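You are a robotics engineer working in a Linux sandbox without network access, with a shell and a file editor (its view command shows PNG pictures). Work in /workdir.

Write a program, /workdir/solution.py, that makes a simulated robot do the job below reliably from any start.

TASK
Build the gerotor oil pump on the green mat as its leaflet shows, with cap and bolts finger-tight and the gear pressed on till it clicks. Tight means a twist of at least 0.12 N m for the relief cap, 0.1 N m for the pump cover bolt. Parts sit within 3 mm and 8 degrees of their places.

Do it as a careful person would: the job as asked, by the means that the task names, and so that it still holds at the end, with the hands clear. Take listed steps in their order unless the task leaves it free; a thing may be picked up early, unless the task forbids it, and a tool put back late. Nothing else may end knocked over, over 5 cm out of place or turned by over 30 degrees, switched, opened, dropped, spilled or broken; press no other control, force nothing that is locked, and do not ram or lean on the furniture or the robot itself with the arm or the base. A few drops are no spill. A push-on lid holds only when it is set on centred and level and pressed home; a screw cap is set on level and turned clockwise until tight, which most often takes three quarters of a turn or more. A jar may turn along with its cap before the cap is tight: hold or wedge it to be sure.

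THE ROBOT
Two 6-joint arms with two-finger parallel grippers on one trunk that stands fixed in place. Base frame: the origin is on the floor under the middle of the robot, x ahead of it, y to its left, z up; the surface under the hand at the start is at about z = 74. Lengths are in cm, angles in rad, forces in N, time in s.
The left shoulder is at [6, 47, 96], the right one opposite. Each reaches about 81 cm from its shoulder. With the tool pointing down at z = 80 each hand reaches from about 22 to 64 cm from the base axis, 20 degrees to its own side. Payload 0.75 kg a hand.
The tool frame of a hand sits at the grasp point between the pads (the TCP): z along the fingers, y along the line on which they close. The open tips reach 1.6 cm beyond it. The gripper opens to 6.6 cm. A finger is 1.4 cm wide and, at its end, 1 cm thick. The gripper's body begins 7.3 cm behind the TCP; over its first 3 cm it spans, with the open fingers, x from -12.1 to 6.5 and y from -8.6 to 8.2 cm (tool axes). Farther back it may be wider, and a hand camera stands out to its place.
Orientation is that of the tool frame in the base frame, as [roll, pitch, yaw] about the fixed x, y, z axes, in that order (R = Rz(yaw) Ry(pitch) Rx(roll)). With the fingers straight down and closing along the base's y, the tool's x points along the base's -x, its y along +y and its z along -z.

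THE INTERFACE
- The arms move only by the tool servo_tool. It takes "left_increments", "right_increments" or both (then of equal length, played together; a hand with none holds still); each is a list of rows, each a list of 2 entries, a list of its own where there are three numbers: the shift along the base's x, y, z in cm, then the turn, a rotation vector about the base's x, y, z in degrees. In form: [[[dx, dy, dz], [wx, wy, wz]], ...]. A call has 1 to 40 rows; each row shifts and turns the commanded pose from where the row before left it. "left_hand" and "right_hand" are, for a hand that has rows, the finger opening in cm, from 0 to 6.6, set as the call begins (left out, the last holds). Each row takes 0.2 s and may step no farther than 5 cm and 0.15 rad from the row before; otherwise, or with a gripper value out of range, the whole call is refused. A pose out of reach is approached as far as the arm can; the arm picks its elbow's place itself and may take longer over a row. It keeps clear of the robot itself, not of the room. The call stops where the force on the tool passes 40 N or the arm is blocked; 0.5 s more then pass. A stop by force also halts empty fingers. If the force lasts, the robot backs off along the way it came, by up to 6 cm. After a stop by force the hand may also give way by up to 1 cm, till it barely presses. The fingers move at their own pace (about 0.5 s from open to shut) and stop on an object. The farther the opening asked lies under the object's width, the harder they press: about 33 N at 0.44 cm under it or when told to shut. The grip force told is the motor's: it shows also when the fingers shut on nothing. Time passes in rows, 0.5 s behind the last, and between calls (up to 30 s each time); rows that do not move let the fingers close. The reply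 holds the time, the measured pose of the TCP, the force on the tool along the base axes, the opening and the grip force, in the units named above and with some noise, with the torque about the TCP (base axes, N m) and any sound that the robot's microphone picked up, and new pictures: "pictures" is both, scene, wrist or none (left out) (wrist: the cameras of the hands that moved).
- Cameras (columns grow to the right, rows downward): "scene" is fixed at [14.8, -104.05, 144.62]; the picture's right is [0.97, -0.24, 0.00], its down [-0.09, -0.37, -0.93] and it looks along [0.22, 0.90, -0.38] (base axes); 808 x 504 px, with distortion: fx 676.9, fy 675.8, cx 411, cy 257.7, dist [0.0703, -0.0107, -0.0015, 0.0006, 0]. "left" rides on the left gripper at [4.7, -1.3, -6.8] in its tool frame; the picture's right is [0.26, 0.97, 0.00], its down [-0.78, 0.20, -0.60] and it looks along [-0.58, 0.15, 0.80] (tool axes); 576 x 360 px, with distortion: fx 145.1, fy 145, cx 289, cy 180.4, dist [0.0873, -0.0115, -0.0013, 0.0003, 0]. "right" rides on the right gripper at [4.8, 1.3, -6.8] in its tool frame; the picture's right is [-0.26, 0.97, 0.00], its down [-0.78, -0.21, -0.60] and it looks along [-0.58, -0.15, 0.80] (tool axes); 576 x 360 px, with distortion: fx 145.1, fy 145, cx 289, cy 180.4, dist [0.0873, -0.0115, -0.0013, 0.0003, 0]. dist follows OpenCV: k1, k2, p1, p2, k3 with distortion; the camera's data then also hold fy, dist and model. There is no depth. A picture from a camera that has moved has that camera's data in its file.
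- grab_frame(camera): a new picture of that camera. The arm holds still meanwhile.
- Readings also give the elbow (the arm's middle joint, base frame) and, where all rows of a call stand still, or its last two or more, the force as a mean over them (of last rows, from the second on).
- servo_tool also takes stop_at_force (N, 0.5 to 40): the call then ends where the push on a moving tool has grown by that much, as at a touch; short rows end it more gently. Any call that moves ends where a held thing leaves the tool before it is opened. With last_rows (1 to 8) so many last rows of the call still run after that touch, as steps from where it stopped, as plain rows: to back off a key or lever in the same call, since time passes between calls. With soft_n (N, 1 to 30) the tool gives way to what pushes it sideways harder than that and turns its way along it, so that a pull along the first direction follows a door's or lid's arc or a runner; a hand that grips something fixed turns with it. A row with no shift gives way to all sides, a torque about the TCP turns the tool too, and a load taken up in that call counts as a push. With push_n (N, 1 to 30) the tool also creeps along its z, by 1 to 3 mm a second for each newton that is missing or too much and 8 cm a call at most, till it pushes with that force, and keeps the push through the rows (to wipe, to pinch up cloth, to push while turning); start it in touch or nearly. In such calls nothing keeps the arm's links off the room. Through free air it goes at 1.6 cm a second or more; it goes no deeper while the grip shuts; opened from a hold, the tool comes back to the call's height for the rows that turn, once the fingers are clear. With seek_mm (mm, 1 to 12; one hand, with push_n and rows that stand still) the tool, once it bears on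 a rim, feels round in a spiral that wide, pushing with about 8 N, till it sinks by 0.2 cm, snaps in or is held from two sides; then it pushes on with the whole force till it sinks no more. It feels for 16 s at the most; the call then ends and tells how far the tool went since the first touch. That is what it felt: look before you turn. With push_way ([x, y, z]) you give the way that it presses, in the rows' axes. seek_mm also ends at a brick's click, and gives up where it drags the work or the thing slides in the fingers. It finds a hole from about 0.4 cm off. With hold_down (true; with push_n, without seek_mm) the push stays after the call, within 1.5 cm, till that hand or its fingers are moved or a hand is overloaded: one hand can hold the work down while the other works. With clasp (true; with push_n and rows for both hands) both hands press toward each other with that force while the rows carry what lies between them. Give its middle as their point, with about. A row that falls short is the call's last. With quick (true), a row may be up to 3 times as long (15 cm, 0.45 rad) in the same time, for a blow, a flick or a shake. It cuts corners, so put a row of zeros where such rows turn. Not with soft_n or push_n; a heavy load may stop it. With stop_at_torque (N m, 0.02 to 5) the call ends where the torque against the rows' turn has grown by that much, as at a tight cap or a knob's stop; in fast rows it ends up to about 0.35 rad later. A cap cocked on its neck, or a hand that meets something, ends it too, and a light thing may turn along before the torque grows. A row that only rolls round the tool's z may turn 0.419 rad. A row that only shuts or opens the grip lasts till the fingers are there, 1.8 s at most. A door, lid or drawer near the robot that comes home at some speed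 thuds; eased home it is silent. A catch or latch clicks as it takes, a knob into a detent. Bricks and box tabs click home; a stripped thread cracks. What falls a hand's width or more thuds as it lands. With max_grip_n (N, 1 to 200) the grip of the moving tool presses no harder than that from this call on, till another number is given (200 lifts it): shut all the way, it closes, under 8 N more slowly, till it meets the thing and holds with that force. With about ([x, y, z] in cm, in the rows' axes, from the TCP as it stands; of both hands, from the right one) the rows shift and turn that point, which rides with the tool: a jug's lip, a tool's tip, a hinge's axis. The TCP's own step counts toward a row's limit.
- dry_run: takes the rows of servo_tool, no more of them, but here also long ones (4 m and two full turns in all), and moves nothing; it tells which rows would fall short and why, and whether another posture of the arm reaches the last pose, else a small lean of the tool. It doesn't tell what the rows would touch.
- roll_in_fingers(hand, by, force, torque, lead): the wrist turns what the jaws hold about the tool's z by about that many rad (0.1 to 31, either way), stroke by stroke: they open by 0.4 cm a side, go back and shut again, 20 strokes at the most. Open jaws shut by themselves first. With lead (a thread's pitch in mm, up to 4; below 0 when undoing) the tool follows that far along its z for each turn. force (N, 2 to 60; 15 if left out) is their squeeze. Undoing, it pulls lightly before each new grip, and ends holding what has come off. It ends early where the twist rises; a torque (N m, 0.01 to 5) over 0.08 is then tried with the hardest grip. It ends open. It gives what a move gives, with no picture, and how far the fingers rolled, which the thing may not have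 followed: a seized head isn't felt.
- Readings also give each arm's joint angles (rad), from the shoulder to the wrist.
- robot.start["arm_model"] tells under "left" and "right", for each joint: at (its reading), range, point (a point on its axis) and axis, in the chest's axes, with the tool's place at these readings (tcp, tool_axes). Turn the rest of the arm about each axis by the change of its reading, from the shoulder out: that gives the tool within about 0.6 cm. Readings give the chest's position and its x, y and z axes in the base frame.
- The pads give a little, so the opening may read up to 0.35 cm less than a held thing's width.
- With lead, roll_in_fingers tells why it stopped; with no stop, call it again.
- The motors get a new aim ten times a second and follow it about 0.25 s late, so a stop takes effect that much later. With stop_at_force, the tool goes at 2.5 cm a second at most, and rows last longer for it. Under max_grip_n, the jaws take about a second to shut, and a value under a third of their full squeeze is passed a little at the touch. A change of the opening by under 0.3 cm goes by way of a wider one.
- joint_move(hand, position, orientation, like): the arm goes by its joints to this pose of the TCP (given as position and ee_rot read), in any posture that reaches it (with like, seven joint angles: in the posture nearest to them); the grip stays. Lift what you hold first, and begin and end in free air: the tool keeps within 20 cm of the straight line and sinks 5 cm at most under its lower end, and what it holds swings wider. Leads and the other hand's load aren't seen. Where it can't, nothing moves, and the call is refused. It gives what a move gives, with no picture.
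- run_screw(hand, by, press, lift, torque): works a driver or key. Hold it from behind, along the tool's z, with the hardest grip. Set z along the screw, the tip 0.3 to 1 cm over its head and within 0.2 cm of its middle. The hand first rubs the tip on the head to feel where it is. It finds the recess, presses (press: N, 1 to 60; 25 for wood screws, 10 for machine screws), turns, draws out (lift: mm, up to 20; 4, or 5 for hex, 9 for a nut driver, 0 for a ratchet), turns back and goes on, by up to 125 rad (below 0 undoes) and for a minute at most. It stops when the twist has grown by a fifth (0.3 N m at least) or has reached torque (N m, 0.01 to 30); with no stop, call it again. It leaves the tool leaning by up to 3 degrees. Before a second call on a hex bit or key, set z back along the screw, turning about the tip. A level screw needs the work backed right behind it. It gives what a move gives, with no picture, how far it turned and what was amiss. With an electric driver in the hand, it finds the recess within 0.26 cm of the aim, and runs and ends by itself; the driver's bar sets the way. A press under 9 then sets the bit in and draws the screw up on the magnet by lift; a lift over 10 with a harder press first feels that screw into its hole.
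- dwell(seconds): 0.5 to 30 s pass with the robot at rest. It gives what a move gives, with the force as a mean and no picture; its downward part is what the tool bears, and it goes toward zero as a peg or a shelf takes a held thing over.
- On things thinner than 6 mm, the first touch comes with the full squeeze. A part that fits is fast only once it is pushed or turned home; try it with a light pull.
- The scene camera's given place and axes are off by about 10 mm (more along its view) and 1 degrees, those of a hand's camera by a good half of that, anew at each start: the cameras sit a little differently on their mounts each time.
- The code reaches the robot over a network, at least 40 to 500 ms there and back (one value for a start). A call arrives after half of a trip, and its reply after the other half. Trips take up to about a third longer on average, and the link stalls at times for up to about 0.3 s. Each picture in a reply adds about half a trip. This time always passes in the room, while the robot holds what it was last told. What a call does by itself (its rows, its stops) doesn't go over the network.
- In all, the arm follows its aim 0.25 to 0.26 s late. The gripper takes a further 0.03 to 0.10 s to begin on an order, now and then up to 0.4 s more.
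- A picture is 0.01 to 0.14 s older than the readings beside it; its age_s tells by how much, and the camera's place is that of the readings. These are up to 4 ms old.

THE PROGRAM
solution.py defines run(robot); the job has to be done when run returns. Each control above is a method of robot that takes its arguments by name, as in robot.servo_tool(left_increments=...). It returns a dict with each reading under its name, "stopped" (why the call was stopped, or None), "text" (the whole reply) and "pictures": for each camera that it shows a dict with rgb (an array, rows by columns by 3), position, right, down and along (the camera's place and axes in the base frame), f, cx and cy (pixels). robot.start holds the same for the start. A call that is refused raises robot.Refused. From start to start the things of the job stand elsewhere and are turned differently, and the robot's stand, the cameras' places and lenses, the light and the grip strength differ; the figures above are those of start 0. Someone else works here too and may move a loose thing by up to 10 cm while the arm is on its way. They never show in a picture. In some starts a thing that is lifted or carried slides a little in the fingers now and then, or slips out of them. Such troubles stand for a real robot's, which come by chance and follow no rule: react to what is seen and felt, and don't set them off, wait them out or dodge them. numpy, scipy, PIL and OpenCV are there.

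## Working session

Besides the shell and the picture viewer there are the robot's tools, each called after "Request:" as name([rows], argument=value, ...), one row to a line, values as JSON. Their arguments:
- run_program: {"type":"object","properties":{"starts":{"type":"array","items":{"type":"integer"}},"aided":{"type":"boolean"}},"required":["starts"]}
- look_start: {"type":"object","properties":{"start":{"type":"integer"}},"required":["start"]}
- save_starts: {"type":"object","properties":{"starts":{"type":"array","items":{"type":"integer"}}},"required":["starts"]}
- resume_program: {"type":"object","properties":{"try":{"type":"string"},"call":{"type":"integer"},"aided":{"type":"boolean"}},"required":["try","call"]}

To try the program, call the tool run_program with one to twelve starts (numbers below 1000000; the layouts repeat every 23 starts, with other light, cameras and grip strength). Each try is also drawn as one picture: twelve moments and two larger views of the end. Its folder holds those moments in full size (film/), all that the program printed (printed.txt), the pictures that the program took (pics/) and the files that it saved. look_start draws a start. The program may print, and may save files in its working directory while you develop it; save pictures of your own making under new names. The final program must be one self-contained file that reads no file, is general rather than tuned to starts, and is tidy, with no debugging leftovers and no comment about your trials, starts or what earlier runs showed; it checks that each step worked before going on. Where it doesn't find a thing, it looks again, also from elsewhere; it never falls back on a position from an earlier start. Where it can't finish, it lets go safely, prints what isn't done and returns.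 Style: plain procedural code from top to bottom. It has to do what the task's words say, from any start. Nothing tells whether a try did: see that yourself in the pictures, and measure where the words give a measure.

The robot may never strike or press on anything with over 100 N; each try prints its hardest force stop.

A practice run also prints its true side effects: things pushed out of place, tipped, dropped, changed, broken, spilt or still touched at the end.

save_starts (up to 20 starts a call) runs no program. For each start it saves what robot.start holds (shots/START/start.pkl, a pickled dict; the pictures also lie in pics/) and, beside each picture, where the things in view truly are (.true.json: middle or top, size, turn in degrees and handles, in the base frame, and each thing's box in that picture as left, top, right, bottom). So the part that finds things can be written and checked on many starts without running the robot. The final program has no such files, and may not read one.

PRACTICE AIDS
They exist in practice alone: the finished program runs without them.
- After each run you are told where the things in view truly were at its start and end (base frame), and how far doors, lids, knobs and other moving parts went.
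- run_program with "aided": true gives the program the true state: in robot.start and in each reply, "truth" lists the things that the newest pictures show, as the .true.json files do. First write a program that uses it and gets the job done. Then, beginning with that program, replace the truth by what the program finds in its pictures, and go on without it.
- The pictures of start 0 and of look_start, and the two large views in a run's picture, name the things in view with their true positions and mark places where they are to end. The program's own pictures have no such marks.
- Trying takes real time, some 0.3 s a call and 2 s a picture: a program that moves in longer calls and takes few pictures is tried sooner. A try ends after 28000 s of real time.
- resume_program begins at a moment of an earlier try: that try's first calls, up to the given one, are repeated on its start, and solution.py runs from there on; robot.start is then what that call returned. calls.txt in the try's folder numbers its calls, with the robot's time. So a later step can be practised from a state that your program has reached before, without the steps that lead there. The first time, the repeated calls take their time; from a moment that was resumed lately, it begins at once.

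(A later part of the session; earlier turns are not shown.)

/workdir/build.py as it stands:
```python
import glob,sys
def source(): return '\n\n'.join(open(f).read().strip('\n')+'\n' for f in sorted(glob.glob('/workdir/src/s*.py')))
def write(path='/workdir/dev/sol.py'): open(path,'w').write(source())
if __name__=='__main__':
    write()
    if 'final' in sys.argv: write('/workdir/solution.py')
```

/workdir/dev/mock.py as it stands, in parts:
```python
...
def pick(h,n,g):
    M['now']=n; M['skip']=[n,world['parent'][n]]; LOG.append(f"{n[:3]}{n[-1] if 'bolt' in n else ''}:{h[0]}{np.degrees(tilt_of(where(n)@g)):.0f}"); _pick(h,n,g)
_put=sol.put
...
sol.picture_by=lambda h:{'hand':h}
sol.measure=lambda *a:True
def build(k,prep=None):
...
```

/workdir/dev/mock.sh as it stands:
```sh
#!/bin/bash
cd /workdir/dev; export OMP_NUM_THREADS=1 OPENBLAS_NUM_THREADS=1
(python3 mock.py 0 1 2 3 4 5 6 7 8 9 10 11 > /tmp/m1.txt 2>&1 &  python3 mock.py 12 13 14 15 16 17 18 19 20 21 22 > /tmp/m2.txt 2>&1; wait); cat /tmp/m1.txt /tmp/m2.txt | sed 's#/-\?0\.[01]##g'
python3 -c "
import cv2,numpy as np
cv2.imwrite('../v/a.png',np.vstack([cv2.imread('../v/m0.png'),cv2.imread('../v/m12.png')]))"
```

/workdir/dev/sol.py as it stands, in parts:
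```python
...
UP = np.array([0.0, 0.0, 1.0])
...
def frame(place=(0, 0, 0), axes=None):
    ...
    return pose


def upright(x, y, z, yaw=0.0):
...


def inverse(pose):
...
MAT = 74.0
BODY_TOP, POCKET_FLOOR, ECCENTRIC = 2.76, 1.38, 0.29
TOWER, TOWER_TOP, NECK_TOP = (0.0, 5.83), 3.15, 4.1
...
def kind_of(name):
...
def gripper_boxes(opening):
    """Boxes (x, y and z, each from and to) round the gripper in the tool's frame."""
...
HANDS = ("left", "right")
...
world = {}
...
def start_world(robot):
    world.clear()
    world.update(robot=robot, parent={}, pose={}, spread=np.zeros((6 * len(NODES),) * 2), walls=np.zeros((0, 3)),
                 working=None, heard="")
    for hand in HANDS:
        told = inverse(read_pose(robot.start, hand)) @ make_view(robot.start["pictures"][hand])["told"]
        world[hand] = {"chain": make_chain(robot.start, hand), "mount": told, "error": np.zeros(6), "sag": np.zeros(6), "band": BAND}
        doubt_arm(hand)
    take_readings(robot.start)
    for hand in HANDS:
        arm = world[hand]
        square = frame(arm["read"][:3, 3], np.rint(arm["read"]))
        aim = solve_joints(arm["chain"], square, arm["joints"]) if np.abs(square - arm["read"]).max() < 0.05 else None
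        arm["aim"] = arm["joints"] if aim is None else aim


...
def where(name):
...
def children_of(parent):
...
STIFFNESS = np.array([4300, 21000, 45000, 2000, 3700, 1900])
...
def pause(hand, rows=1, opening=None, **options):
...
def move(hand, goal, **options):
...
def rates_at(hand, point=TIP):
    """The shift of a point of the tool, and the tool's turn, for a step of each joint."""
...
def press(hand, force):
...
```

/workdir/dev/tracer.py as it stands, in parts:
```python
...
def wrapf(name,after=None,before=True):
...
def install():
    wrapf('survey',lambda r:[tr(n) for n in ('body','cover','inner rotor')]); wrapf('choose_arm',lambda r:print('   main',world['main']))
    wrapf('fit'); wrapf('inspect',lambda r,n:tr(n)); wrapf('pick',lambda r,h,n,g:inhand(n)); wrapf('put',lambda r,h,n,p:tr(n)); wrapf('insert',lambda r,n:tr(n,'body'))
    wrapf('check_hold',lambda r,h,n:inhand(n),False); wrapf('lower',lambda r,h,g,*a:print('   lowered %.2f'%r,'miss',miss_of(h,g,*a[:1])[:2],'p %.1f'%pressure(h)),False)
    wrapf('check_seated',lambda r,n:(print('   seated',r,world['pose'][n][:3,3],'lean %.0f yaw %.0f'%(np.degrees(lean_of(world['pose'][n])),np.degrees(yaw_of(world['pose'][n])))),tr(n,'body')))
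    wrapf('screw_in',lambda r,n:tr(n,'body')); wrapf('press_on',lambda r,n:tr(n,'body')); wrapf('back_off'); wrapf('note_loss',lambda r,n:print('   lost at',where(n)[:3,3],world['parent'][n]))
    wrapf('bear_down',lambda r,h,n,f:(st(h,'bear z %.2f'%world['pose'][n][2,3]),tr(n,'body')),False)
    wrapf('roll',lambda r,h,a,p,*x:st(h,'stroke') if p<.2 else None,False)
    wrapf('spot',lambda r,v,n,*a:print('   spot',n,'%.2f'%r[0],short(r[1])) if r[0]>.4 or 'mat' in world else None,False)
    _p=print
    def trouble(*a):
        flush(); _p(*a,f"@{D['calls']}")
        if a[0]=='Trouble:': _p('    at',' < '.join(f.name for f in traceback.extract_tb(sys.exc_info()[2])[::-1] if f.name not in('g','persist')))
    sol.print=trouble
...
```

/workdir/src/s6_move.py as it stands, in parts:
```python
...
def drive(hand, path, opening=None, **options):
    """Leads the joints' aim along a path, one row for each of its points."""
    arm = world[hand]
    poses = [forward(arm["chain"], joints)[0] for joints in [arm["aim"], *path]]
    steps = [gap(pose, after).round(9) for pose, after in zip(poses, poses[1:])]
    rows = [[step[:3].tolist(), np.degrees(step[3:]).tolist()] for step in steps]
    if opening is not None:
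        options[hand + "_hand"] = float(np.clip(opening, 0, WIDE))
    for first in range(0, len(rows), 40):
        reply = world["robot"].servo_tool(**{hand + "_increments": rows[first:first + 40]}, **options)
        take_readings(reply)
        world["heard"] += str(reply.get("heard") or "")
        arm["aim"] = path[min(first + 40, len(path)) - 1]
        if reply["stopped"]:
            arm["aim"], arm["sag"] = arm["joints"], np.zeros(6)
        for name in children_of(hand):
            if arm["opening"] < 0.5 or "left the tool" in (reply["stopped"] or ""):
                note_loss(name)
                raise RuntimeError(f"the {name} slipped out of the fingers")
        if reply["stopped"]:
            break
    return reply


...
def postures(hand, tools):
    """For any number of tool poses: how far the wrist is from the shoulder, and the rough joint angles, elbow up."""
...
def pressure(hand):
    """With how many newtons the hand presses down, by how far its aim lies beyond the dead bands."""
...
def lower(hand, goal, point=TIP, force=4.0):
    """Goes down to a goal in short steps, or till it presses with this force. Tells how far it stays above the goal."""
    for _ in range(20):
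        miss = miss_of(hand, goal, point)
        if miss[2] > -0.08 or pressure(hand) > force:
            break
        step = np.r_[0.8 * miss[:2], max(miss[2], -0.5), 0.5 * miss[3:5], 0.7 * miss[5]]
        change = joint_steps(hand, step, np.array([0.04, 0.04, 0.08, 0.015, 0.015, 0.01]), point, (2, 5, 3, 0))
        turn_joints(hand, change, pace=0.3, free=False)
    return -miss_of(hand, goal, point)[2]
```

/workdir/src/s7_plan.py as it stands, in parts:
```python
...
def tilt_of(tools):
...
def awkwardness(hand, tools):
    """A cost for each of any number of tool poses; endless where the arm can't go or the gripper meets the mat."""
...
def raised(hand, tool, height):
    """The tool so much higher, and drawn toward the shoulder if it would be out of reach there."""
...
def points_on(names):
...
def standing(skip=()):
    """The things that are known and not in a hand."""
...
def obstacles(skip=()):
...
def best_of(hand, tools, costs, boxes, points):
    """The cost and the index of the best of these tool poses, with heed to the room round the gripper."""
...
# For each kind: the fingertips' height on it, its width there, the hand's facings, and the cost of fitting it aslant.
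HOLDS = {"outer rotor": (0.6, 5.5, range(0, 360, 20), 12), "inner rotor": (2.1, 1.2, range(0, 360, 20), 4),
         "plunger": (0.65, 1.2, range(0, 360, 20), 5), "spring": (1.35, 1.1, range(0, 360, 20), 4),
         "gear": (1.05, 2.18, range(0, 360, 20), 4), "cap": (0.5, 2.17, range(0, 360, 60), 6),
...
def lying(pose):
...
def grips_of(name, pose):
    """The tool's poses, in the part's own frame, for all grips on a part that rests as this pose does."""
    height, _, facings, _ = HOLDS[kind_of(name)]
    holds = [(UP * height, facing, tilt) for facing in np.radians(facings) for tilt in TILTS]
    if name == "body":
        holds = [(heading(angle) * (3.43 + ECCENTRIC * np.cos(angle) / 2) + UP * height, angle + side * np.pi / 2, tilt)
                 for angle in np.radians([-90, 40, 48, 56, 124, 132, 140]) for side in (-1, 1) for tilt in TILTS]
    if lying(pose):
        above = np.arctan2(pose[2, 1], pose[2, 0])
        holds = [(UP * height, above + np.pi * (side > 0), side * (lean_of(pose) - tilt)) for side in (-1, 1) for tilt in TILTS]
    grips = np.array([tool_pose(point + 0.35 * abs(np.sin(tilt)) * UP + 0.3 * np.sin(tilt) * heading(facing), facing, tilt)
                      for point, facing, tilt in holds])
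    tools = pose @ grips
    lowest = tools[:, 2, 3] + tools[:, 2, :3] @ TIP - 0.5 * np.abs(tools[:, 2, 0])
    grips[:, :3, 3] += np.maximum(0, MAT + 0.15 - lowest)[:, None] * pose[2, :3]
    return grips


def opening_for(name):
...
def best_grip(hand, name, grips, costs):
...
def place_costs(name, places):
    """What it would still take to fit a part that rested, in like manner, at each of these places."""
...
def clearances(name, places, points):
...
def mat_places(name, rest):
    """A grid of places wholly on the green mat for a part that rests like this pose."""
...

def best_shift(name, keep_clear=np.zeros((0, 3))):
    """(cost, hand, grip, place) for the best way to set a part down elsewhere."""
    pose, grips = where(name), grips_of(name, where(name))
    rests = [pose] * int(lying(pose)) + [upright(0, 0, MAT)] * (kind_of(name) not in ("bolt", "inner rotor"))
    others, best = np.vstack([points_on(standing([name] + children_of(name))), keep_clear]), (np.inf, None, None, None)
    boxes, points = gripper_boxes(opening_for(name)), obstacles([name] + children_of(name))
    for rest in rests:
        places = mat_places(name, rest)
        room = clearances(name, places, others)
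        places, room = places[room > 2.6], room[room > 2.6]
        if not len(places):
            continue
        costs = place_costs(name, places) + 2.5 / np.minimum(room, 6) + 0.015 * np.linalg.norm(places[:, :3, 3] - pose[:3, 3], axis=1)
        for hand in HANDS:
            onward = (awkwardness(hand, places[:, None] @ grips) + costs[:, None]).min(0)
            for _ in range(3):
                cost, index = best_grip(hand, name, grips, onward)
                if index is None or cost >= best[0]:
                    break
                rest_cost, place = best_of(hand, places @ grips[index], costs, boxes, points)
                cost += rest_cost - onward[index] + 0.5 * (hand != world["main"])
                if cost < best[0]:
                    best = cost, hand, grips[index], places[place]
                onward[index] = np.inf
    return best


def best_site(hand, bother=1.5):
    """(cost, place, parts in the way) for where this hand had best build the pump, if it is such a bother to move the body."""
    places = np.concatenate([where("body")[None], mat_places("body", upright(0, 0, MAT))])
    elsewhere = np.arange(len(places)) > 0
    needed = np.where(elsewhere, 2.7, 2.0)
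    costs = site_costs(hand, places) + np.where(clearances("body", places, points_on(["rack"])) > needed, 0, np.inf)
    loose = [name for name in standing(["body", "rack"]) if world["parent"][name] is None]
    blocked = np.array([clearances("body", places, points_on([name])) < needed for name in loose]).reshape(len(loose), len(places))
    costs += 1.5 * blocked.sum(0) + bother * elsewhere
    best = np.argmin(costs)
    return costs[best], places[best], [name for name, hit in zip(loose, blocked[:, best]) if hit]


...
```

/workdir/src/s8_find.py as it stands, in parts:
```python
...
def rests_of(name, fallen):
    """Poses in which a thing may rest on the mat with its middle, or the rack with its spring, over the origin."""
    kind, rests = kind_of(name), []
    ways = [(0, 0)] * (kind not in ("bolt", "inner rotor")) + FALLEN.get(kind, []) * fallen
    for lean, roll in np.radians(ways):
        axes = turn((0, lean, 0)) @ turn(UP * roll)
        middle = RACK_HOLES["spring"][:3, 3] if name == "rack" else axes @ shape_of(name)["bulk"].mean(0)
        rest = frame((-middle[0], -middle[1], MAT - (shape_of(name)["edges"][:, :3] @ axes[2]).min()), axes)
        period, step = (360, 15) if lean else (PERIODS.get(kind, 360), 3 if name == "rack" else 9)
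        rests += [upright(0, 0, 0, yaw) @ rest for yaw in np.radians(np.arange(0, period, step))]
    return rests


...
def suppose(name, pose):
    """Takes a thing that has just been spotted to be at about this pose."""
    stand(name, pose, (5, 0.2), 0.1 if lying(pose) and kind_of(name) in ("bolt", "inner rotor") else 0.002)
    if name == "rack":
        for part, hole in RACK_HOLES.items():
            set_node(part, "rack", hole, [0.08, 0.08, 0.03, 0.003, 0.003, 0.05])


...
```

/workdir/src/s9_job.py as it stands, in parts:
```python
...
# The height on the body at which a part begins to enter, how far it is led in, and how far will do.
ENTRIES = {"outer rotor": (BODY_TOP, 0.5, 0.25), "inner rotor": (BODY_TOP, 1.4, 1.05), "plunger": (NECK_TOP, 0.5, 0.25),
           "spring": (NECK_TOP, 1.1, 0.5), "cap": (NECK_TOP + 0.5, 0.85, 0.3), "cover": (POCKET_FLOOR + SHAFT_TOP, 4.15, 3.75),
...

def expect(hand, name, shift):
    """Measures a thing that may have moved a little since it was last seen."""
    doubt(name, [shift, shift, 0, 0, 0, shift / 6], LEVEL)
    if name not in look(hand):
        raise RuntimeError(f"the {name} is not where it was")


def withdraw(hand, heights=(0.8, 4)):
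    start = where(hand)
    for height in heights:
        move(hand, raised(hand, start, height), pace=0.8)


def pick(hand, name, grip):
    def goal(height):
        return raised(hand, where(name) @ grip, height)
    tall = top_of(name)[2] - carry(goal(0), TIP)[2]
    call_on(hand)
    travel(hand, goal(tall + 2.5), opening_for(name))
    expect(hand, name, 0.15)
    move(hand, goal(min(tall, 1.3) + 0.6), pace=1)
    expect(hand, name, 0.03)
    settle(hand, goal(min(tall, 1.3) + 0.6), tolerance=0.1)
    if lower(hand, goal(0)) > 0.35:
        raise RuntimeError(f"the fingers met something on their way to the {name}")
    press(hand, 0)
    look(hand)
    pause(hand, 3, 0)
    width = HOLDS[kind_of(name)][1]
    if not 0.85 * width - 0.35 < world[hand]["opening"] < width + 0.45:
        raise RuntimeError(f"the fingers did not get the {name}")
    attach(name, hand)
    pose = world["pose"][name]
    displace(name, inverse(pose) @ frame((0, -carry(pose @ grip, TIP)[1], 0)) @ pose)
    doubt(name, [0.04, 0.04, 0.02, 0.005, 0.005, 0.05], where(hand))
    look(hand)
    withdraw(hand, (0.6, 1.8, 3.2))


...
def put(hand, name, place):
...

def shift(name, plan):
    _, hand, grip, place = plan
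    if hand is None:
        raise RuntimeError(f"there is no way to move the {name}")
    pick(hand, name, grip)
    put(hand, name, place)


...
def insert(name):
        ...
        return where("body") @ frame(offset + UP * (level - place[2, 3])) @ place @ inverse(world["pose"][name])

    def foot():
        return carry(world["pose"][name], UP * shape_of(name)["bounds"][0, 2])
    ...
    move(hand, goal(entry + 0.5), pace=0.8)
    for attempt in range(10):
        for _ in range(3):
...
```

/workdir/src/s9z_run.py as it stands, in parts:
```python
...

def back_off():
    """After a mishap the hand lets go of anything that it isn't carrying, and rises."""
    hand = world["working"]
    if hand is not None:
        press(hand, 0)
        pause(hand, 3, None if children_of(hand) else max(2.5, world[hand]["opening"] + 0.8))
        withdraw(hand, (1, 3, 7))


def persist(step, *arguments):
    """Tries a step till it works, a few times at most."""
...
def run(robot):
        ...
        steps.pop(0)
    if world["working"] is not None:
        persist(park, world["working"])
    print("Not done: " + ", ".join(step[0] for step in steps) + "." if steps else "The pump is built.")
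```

```bash
cd /workdir && python3 - <<'E'
import re
def sub(f,a,b,n=1):
    s=open(f).read(); assert a in s,(f,a); open(f,'w').write(s.replace(a,b,n))
sub('src/s7_plan.py','"outer rotor": (0.6, 5.5','"outer rotor": (0.75, 5.5')
sub('src/s7_plan.py','"plunger": (0.65, 1.2','"plunger": (0.85, 1.2')
sub('src/s9_job.py','"outer rotor": (BODY_TOP, 0.5, 0.25)','"outer rotor": (BODY_TOP, 0.55, 0.3)')
sub('src/s9_job.py','"plunger": (NECK_TOP, 0.5, 0.25)','"plunger": (NECK_TOP, 0.6, 0.3)')
sub('src/s6_move.py','''        if miss[2] > -0.08 or pressure(hand) > force:
            break
        step = np.r_[0.8 * miss[:2], max(miss[2], -0.5),''','''        if miss[2] > -0.12 or pressure(hand) > force:
            break
        step = np.r_[0.8 * miss[:2], max(0.75 * miss[2], -0.5),''')
sub('src/s6_move.py','''            arm["aim"], arm["sag"] = arm["joints"], np.zeros(6)''','''            arm["aim"] = arm["joints"]''')
sub('dev/mock.py',"""{np.degrees(tilt_of(where(n)@g)):.0f}"); _pick""","""{np.degrees(tilt_of(where(n)@g)):.0f}e{postures(h,where(n)@g)[1][2]:.2f}".replace('e0.','e.')); _pick""")
E
python3 build.py && time dev/mock.sh | cut -c1-230
```

```text
Traceback (most recent call last):
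  File "/workdir/dev/mock.py", line 45, in <module>
    ims=[build(k) for k in ks]; ims+=[ims[0]*0]*(-len(ims)%6)
         ~~~~~^^^
  File "/workdir/dev/mock.py", line 38, in build
    call_on(world['main']); sol.place_body(); ims.append(top(k,3.0,(230,255)))
                            ~~~~~~~~~~~~~~^^
  File "/workdir/dev/sol.py", line 1592, in place_body
    shift(in_the_way[0], best_shift(in_the_way[0], pump_at(site)))
    ~~~~~^^^^^^^^^^^^^^^^^^^^^^^^^^^^^^^^^^^^^^^^^^^^^^^^^^^^^^^^^
  File "/workdir/dev/sol.py", line 1576, in shift
    pick(hand, name, grip)
    ~~~~^^^^^^^^^^^^^^^^^^
  File "/workdir/dev/mock.py", line 24, in pick
    M['now']=n; M['skip']=[n,world['parent'][n]]; LOG.append(f"{n[:3]}{n[-1] if 'bolt' in n else ''}:{h[0]}{np.degrees(tilt_of(where(n)@g)):.0f}e{postures(h,where(n)@g)[1][2]:.2f}".replace('e0.','e.')); _pick(h,n,g)
                                                                                                                                                                                                           ~~~~~^^^^^^^
  File "/workdir/dev/sol.py", line 1518, in pick
    expect(hand, name, 0.15)
    ~~~~~~^^^^^^^^^^^^^^^^^^
  File "/workdir/dev/sol.py", line 1502, in expect
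    if name not in look(hand):
                   ~~~~^^^^^^
  File "/workdir/dev/sol.py", line 1179, in look
    return measure_all(picture_by(hand))
  File "/workdir/dev/sol.py", line 1174, in measure_all
    names = sorted(filter(known, THINGS), key=lambda name: -prominence(view, name))
  File "/workdir/dev/sol.py", line 1174, in <lambda>
    names = sorted(filter(known, THINGS), key=lambda name: -prominence(view, name))
                                                            ~~~~~~~~~~^^^^^^^^^^^^
  File "/workdir/dev/sol.py", line 675, in prominence
    points = carry(view["back"] @ relate(view["hand"], name)[0], shape_of(name)["edges"][::5, :3])
                   ~~~~^^^^^^^^
KeyError: 'back'
Traceback (most recent call last):
  File "/workdir/dev/mock.py", line 45, in <module>
    ims=[build(k) for k in ks]; ims+=[ims[0]*0]*(-len(ims)%6)
         ~~~~~^^^
  File "/workdir/dev/mock.py", line 40, in build
    sol.fetch(n); M['skip']=['body']+children_of('body'); seat=sol.insert(n); LOG[-1]+='/%.1f'%postures(world['main'],where(world['main']))[1][3]; sol.let_go(world['main'],n,'body',seat)
    ~~~~~~~~~^^^
  File "/workdir/dev/sol.py", line 1611, in fetch
    return pick(hand, name, grips[index])
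  File "/workdir/dev/mock.py", line 24, in pick
    M['now']=n; M['skip']=[n,world['parent'][n]]; LOG.append(f"{n[:3]}{n[-1] if 'bolt' in n else ''}:{h[0]}{np.degrees(tilt_of(where(n)@g)):.0f}e{postures(h,where(n)@g)[1][2]:.2f}".replace('e0.','e.')); _pick(h,n,g)
                                                                                                                                                                                                           ~~~~~^^^^^^^
  File "/workdir/dev/sol.py", line 1518, in pick
    expect(hand, name, 0.15)
    ~~~~~~^^^^^^^^^^^^^^^^^^
  File "/workdir/dev/sol.py", line 1502, in expect
    if name not in look(hand):
                   ~~~~^^^^^^
  File "/workdir/dev/sol.py", line 1179, in look
    return measure_all(picture_by(hand))
  File "/workdir/dev/sol.py", line 1174, in measure_all
    names = sorted(filter(known, THINGS), key=lambda name: -prominence(view, name))
  File "/workdir/dev/sol.py", line 1174, in <lambda>
    names = sorted(filter(known, THINGS), key=lambda name: -prominence(view, name))
                                                            ~~~~~~~~~~^^^^^^^^^^^^
  File "/workdir/dev/sol.py", line 675, in prominence
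    points = carry(view["back"] @ relate(view["hand"], name)[0], shape_of(name)["edges"][::5, :3])
                   ~~~~^^^^^^^^
KeyError: 'back'
real	0m2.381s
user	0m4.017s
sys	0m0.211s
```

```bash
cd /workdir && sed -i "s/^sol.measure=lambda \*a:True/sol.measure=lambda *a:True\nsol.prominence=lambda *a:1/" dev/mock.py && time dev/mock.sh | cut -c1-230
```

```text
0 left gea:l7e1.24> bod:l33e.77> out:r46e.82> out:l14e.71 inn:l0e1.66 plu:r7e.83> plu:l14e.77 spr:l7e.81 cap:r0e1.45> cap:l14e.82 cov:l21e.87 bol1:l0e1.33 bol2:l0e1.02 gea:l7e.90 13s
1 right bod:r0e.93> out:r21e.82> out:r0e.86 inn:r7e.73 plu:r0e.99 spr:r0e1.64 cap:r0e1.60 cov:l46e.82> cov:r0e.72 bol1:r0e1.12 bol2:r0e1.40 gea:r0e1.61 9s
2 left bod:l0e.73> out:l0e.72 inn:l0e1.82 plu:l21e.74> plu:l0e.93 spr:l0e.77 cap:l7e.81 cov:l21e.75/0.4 bol1:l0e1.50 bol2:l0e1.22 gea:r7e.89> gea:l0e.77 9s
3 right bod:r0e.72> out:l7e1.51> out:r0e.82 inn:r14e.79 plu:l7e.69> plu:r0e.82 spr:r0e1.61 cap:r0e1.09 cov:l21e.74> cov:r7e.85 bol1:r0e.99 bol2:r0e1.33 gea:r0e1.68 12s
4 right bod:r0e1.14> out:r14e.68> out:r0e.86 inn:r7e.74 plu:r0e1.10 spr:r0e1.64 cap:r21e.67> cap:r0e.86 cov:l27e.89> cov:r0e.71 bol1:r0e1.12 bol2:r0e1.40 gea:r0e1.28 10s
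5 left out:l7e1.35> bod:r0e1.10> bod:l33e.74> out:l7e.78 inn:l0e1.66 plu:r21e.90> plu:l0e.90 spr:l7e.81 cap:l14e.71/-0.2 cov:l33e.87/0.8 bol1:l0e1.33 bol2:l0e1.02 gea:l0e.68 11s
6 left bod:l0e1.02> out:l0e1.64 inn:l0e2.12 plu:l0e.69 spr:l0e1.43 cap:r0e1.54> cap:l0e.90 cov:l0e.93 bol1:l0e1.89 bol2:l0e1.69 gea:r0e1.08> gea:l0e.81 11s
7 left out:l0e1.55> cap:l21e1.17> bod:l14e.73> out:l0e1.17 inn:l0e2.12 plu:l0e1.41 spr:l0e1.43 cap:l0e.98 cov:l0e.81 bol1:l0e1.89 bol2:l0e1.69 gea:l14e.94 8s
8 left cov:l14e1.03> bod:l27e.91> out:l0e1.57 inn:l0e1.98 plu:r0e1.20> plu:l0e.79 spr:l0e1.16 cap:l0e1.32 cov:l14e.76/0.3 bol1:l0e1.71 bol2:l0e1.48 gea:l0e1.17 9s
9 right bod:r0e.97> out:r46e.89> out:r0e1.02 inn:r0e1.12 plu:r0e1.17 spr:r0e1.97 cap:r27e.88> cap:r0e1.01 cov:r0e1.53 bol1:r0e1.55 bol2:r0e1.77 gea:r0e2.37 7s
10 right gea:r0e1.54> cap:r7e1.44> bod:r27e.80> out:r0e.69 inn:r27e.75/0.4 plu:r0e1.14 spr:r0e1.24 cap:r0e.67 cov:l27e1.10> cov:r21e.78/-0.5 bol1:r7e.72/-0.2 bol2:r0e.89 gea:r0e.95 10s
11 right gea:r0e1.41> cap:r0e1.47> bod:r21e.74> out:r7e.91 inn:r7e.74 plu:r0e2.07 spr:r0e1.64 cap:r0e1.28 cov:l33e.70> cov:r0e.87 bol1:r0e1.12 bol2:r0e1.40 gea:r0e.91 8s
12 right out:r0e.81 inn:r0e1.12 plu:r27e.76> plu:r0e1.01 spr:r0e1.97 cap:r0e1.61 cov:r33e.92> cov:r0e1.44 bol1:r0e1.55 bol2:r0e1.77 gea:r14e.90 8s
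13 right bod:r0e1.19> out:r21e.94> out:r0e.93 inn:r0e.69 plu:r0e1.76 spr:r0e1.80 cap:r0e1.09 cov:r21e.73> cov:r0e.95 bol1:r0e1.30 bol2:r0e1.57 gea:r0e2.01 8s
14 left bod:l0e.70> out:l0e1.77 inn:l0e1.65 plu:l14e.70 spr:l21e.89/-0.4 cap:r27e.75> cap:l0e1.55 cov:l0e1.65 bol1:l0e1.20 bol2:l0e.72 gea:l21e1.05 10s
15 left out:l0e1.36> bod:l14e.75> out:l0e1.07 inn:l0e1.65 plu:r27e.94> plu:l0e1.06 spr:l21e.89> spr:l0e.89 cap:l21e1.03> cap:l0e1.00 cov:l0e1.64 bol1:l0e1.20 bol2:l0e.72 gea:l14e.79 12s
16 right cap:r0e1.76> bod:r0e1.07> out:l0e1.21> out:r0e.71 inn:r27e.77/0.6 plu:r0e2.18 spr:r0e1.38 cap:r0e1.93 cov:l40e.81> cov:r7e.78 bol1:r7e.83 bol2:r0e1.03 gea:r0e.88 10s
17 right bod:r27e.72> out:r27e.79> out:r0e2.07 inn:r7e.74 plu:r7e.79 spr:r0e1.64 cap:r0e1.62 cov:r33e.76/0.8 bol1:r0e1.12 bol2:r0e1.40 gea:r7e.90 7s
18 left bod:l0e.75> out:l0e1.78 inn:l0e1.98 plu:l0e1.36 spr:l0e1.16 cap:r0e1.72> cap:l0e.79 cov:l27e.84/-0.6 bol1:l0e1.71 bol2:l0e1.48 gea:l0e1.12 7s
19 left out:l0e1.50> bod:l33e.78> out:l0e1.08 inn:l0e1.82 plu:r0e1.65> plu:l0e.72 spr:l0e.77 cap:l0e1.18 cov:l27e.82/-0.4 bol1:l0e1.50 bol2:l0e1.22 gea:r33e.71> gea:l0e.93 14s
20 left out:l0e1.34> bod:r33e1.08> out:l0e.94 inn:l0e1.82 plu:l14e.93 spr:l0e.77 cap:l0e.85 cov:l27e.83/0.6 bol1:l0e1.50 bol2:l0e1.22 gea:l0e1.53 9s
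21 left out:l14e1.68> plu:l0e1.01> gea:r21e.81> bod:l27e.76> out:l14e.67 inn:l0e1.66 plu:l0e1.02 spr:l7e.81 cap:r14e1.29> cap:l0e.74 cov:l21e.90/0.4 bol1:l0e1.33 bol2:l0e1.02 gea:l27e.84 !room 0.05 gear at [49. 14. 83.] 13s
22 right gea:r7e1.54> bod:r21e.75> out:l7e1.42> out:r7e.67 inn:r33e.76/-0.5 plu:r0e.87 spr:r0e1.20 cap:r0e.96 cov:l40e.84> cov:r7e.85 bol1:r14e.85 bol2:r0e.78 gea:r7e.92 9s
real	1m58.372s
user	3m37.319s
sys	0m6.093s
```

```bash
cd /workdir && python3 - <<'E'
def sub(f,a,b,n=1):
    s=open(f).read(); assert a in s,(f,a); open(f,'w').write(s.replace(a,b,n))
s=open('src/s7_plan.py').read()
i=s.index('def best_shift'); j=s.index('def best_site')
s=s[:i]+'''def can_stand(name):
    return kind_of(name) not in ("bolt", "inner rotor")


def free_places(name, keep_clear=np.zeros((0, 3))):
    """Places on the mat with room for a part, upright or as it lies, each with what it would cost to go on from there."""
    pose, others = where(name), np.vstack([points_on(standing([name] + children_of(name))), keep_clear])
    rests = [upright(0, 0, MAT)] * can_stand(name)
    if lying(pose) or (not rests and world["parent"][name] in HANDS):
        rests.append(frame(UP * (MAT - points_on([name])[:, 2].min())) @ pose)
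    found, costs = [np.zeros((0, 4, 4))], [np.zeros(0)]
    for rest in rests:
        places = mat_places(name, rest)
        room = clearances(name, places, others)
        if (room > 2.6).any():
            found.append(places[room > 2.6])
            costs.append(place_costs(name, found[-1]) + 2.5 / np.minimum(room[room > 2.6], 6))
    places = np.concatenate(found)
    return places, np.concatenate(costs) + 0.015 * np.linalg.norm(places[:, :3, 3] - pose[:3, 3], axis=1)


def best_place(hand, name, grip, places, costs):
    return best_of(hand, places @ grip, costs, gripper_boxes(opening_for(name)), obstacles([name] + children_of(name)))


def best_shift(name, keep_clear=np.zeros((0, 3))):
    """(cost, hand, grip, place) for the best way to set a part down elsewhere. The heavy body is not lifted at full stretch."""
    (places, costs), grips, best = free_places(name, keep_clear), grips_of(name, where(name)), (np.inf, None, None, None)
    for hand in HANDS:
        onward = (awkwardness(hand, places[:, None] @ grips) + costs[:, None]).min(0, initial=np.inf)
        strain = 0.3 * np.maximum(0, postures(hand, where(name) @ grips)[0] - 56) * (name == "body")
        for _ in range(4):
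            cost, index = best_grip(hand, name, grips, onward + strain)
            if index is None or cost >= best[0]:
                break
            rest_cost, place = best_place(hand, name, grips[index], places, costs)
            cost += rest_cost - onward[index] + 0.5 * (hand != world["main"])
            if cost < best[0]:
                best = cost, hand, grips[index], places[place]
            onward[index] = np.inf
    return best


'''+s[j:]
open('src/s7_plan.py','w').write(s)
sub('src/s8_find.py','ways = [(0, 0)] * (kind not in ("bolt", "inner rotor")) +','ways = [(0, 0)] * can_stand(name) +')
sub('src/s8_find.py','0.1 if lying(pose) and kind_of(name) in ("bolt", "inner rotor") else 0.002','0.002 if can_stand(name) else 0.1')
sub('src/s9_job.py','''def withdraw(hand, heights=(0.8, 4)):
    start = where(hand)
    for height in heights:
        move(hand, raised(hand, start, height), pace=0.8)
''','''def withdraw(hand, heights=(0.8, 4), pace=0.8):
    start = where(hand)
    for height in heights:
        move(hand, raised(hand, start, height), pace=pace)
''')
sub('src/s9_job.py','''    withdraw(hand, (0.6, 1.8, 3.2))
''','''    if name == "body":
        world[hand]["sag"] = world[hand]["sag"] + BODY_LOAD * rates_at(hand, world["pose"][name][:3, 3])[2] / STIFFNESS
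        withdraw(hand, [4.5], 2.0)
    else:
        withdraw(hand, (0.6, 1.8, 3.2))
''')
sub('src/s9_job.py','''

def expect''','''BODY_LOAD = 5.0


def expect''')
sub('src/s9_job.py','''def shift(name, plan):''','''def set_down(hand, name):
    """Puts a held part on the best free place that the hand can reach with the grip that it has."""
    places, costs = free_places(name)
    index = best_place(hand, name, inverse(world["pose"][name]), places, costs)[1]
    if index is None:
        raise RuntimeError(f"there is no room to set the {name} down")
    put(hand, name, places[index])


def shift(name, plan):''')
sub('src/s9_job.py','for attempt in range(10):','for attempt in range(5):')
sub('src/s9z_run.py','''def back_off():
    """After a mishap the hand lets go of anything that it isn't carrying, and rises."""
    hand = world["working"]
    if hand is not None:
        press(hand, 0)
        pause(hand, 3, None if children_of(hand) else max(2.5, world[hand]["opening"] + 0.8))
        withdraw(hand, (1, 3, 7))
''','''def back_off(for_good=False):
    """After a mishap the hand lets go of anything that it isn't carrying and rises.
    It sets down what it carries, unless that is a part which can't stand and will be tried again."""
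    hand = world["working"]
    if hand is None:
        return
    press(hand, 0)
    pause(hand, 3, None if children_of(hand) else max(2.5, world[hand]["opening"] + 0.8))
    withdraw(hand, (2, 7), 1.5)
    for name in children_of(hand):
        if for_good or can_stand(name) or hand != world["main"] or lying(where(name)):
            set_down(hand, name)
''')
sub('src/s9z_run.py','''    if world["working"] is not None:
        persist(park, world["working"])''','''    if steps:
        persist(back_off, True)
    if world["working"] is not None:
        persist(park, world["working"])''')
sub('dev/tracer.py',"wrapf('back_off');","wrapf('back_off'); wrapf('set_down');")
E
python3 build.py && time dev/mock.sh | cut -c1-100
```

```text
0 left gea:l7e1.24> bod:l33e.77> out:r46e.82> out:l14e.71 inn:l0e1.66 plu:r7e.83> plu:l14e.77 spr:l7
1 right bod:r0e.93> out:r21e.82> out:r0e.86 inn:r7e.73 plu:r0e.99 spr:r0e1.64 cap:r0e1.60 cov:l46e.8
2 left bod:l14e1.01> out:l0e.72 inn:l0e1.82 plu:l21e.74> plu:l0e.93 spr:l0e.77 cap:l7e.81 cov:l21e.7
3 right bod:r0e.72> out:l7e1.51> out:r0e.82 inn:r14e.79 plu:l7e.69> plu:r0e.82 spr:r0e1.61 cap:r0e1.
4 right bod:r0e1.14> out:r14e.68> out:r0e.86 inn:r7e.74 plu:r0e1.10 spr:r0e1.64 cap:r21e.67> cap:r0e
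5 left out:l7e1.35> bod:r0e1.10> bod:r40e1.73> out:l7e.78 inn:l0e1.66 plu:r21e.90> plu:l0e.90 spr:l7
6 left bod:l0e1.02> out:l0e1.64 inn:l0e2.12 plu:l0e.69 spr:l0e1.43 cap:r0e1.54> cap:l0e.90 cov:l0e.9
7 left out:l0e1.55> cap:l21e1.17> bod:l27e1.05> out:l0e1.17 inn:l0e2.12 plu:l0e1.41 spr:l0e1.43 cap:
8 left cov:l14e1.03> bod:l27e.91> out:l0e1.57 inn:l0e1.98 plu:r0e1.20> plu:l0e.79 spr:l0e1.16 cap:l0
9 right bod:r0e.97> out:r46e.89> out:r0e1.02 inn:r0e1.12 plu:r0e1.17 spr:r0e1.97 cap:r27e.88> cap:r0
10 right gea:r0e1.54> cap:r7e1.44> bod:r27e.80> out:r0e.69 inn:r27e.75/0.4 plu:r0e1.14 spr:r0e1.24 c
11 right gea:r0e1.41> cap:r0e1.47> bod:r27e.96> out:r7e.91 inn:r7e.74 plu:r0e2.07 spr:r0e1.64 cap:r0
12 right out:r0e.81 inn:r0e1.12 plu:r27e.76> plu:r0e1.01 spr:r0e1.97 cap:r0e1.61 cov:r33e.92> cov:r0
13 right bod:r0e1.19> out:r21e.94> out:r0e.93 inn:r0e.69 plu:r0e1.76 spr:r0e1.80 cap:r0e1.09 cov:r21
14 left bod:l7e.99> out:l0e1.77 inn:l0e1.65 plu:l14e.70 spr:l21e.89/-0.4 cap:r27e.75> cap:l0e1.55 co
15 left out:l0e1.36> bod:l21e.94> out:l0e1.07 inn:l0e1.65 plu:r27e.94> plu:l0e1.06 spr:l21e.89> spr:
16 right cap:r0e1.76> bod:r0e1.07> out:l0e1.21> out:r0e.71 inn:r27e.77/0.6 plu:r0e2.18 spr:r0e1.38 c
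17 right bod:r33e.91> out:r27e.79> out:r0e2.07 inn:r7e.74 plu:r7e.79 spr:r0e1.64 cap:r0e1.62 cov:r33
18 left bod:l7e.95> out:l0e1.78 inn:l0e1.98 plu:l0e1.36 spr:l0e1.16 cap:r0e1.72> cap:l0e.79 cov:l27e
19 left out:l0e1.50> bod:l33e.78> out:l0e1.08 inn:l0e1.82 plu:r0e1.65> plu:l0e.72 spr:l0e.77 cap:l0e
20 left out:l0e1.34> bod:r33e1.08> out:l0e.94 inn:l0e1.82 plu:l14e.93 spr:l0e.77 cap:l0e.85 cov:l27e
21 left out:l14e1.68> plu:l0e1.01> gea:r21e.81> bod:l33e.93> out:l14e.67 inn:l0e1.66 plu:l0e1.02 spr
22 right gea:r7e1.54> bod:r27e.97> out:l7e1.42> out:r7e.67 inn:r33e.76/-0.5 plu:r0e.88 spr:r0e1.20 c
real	3m12.901s
user	5m34.420s
sys	0m8.471s
```

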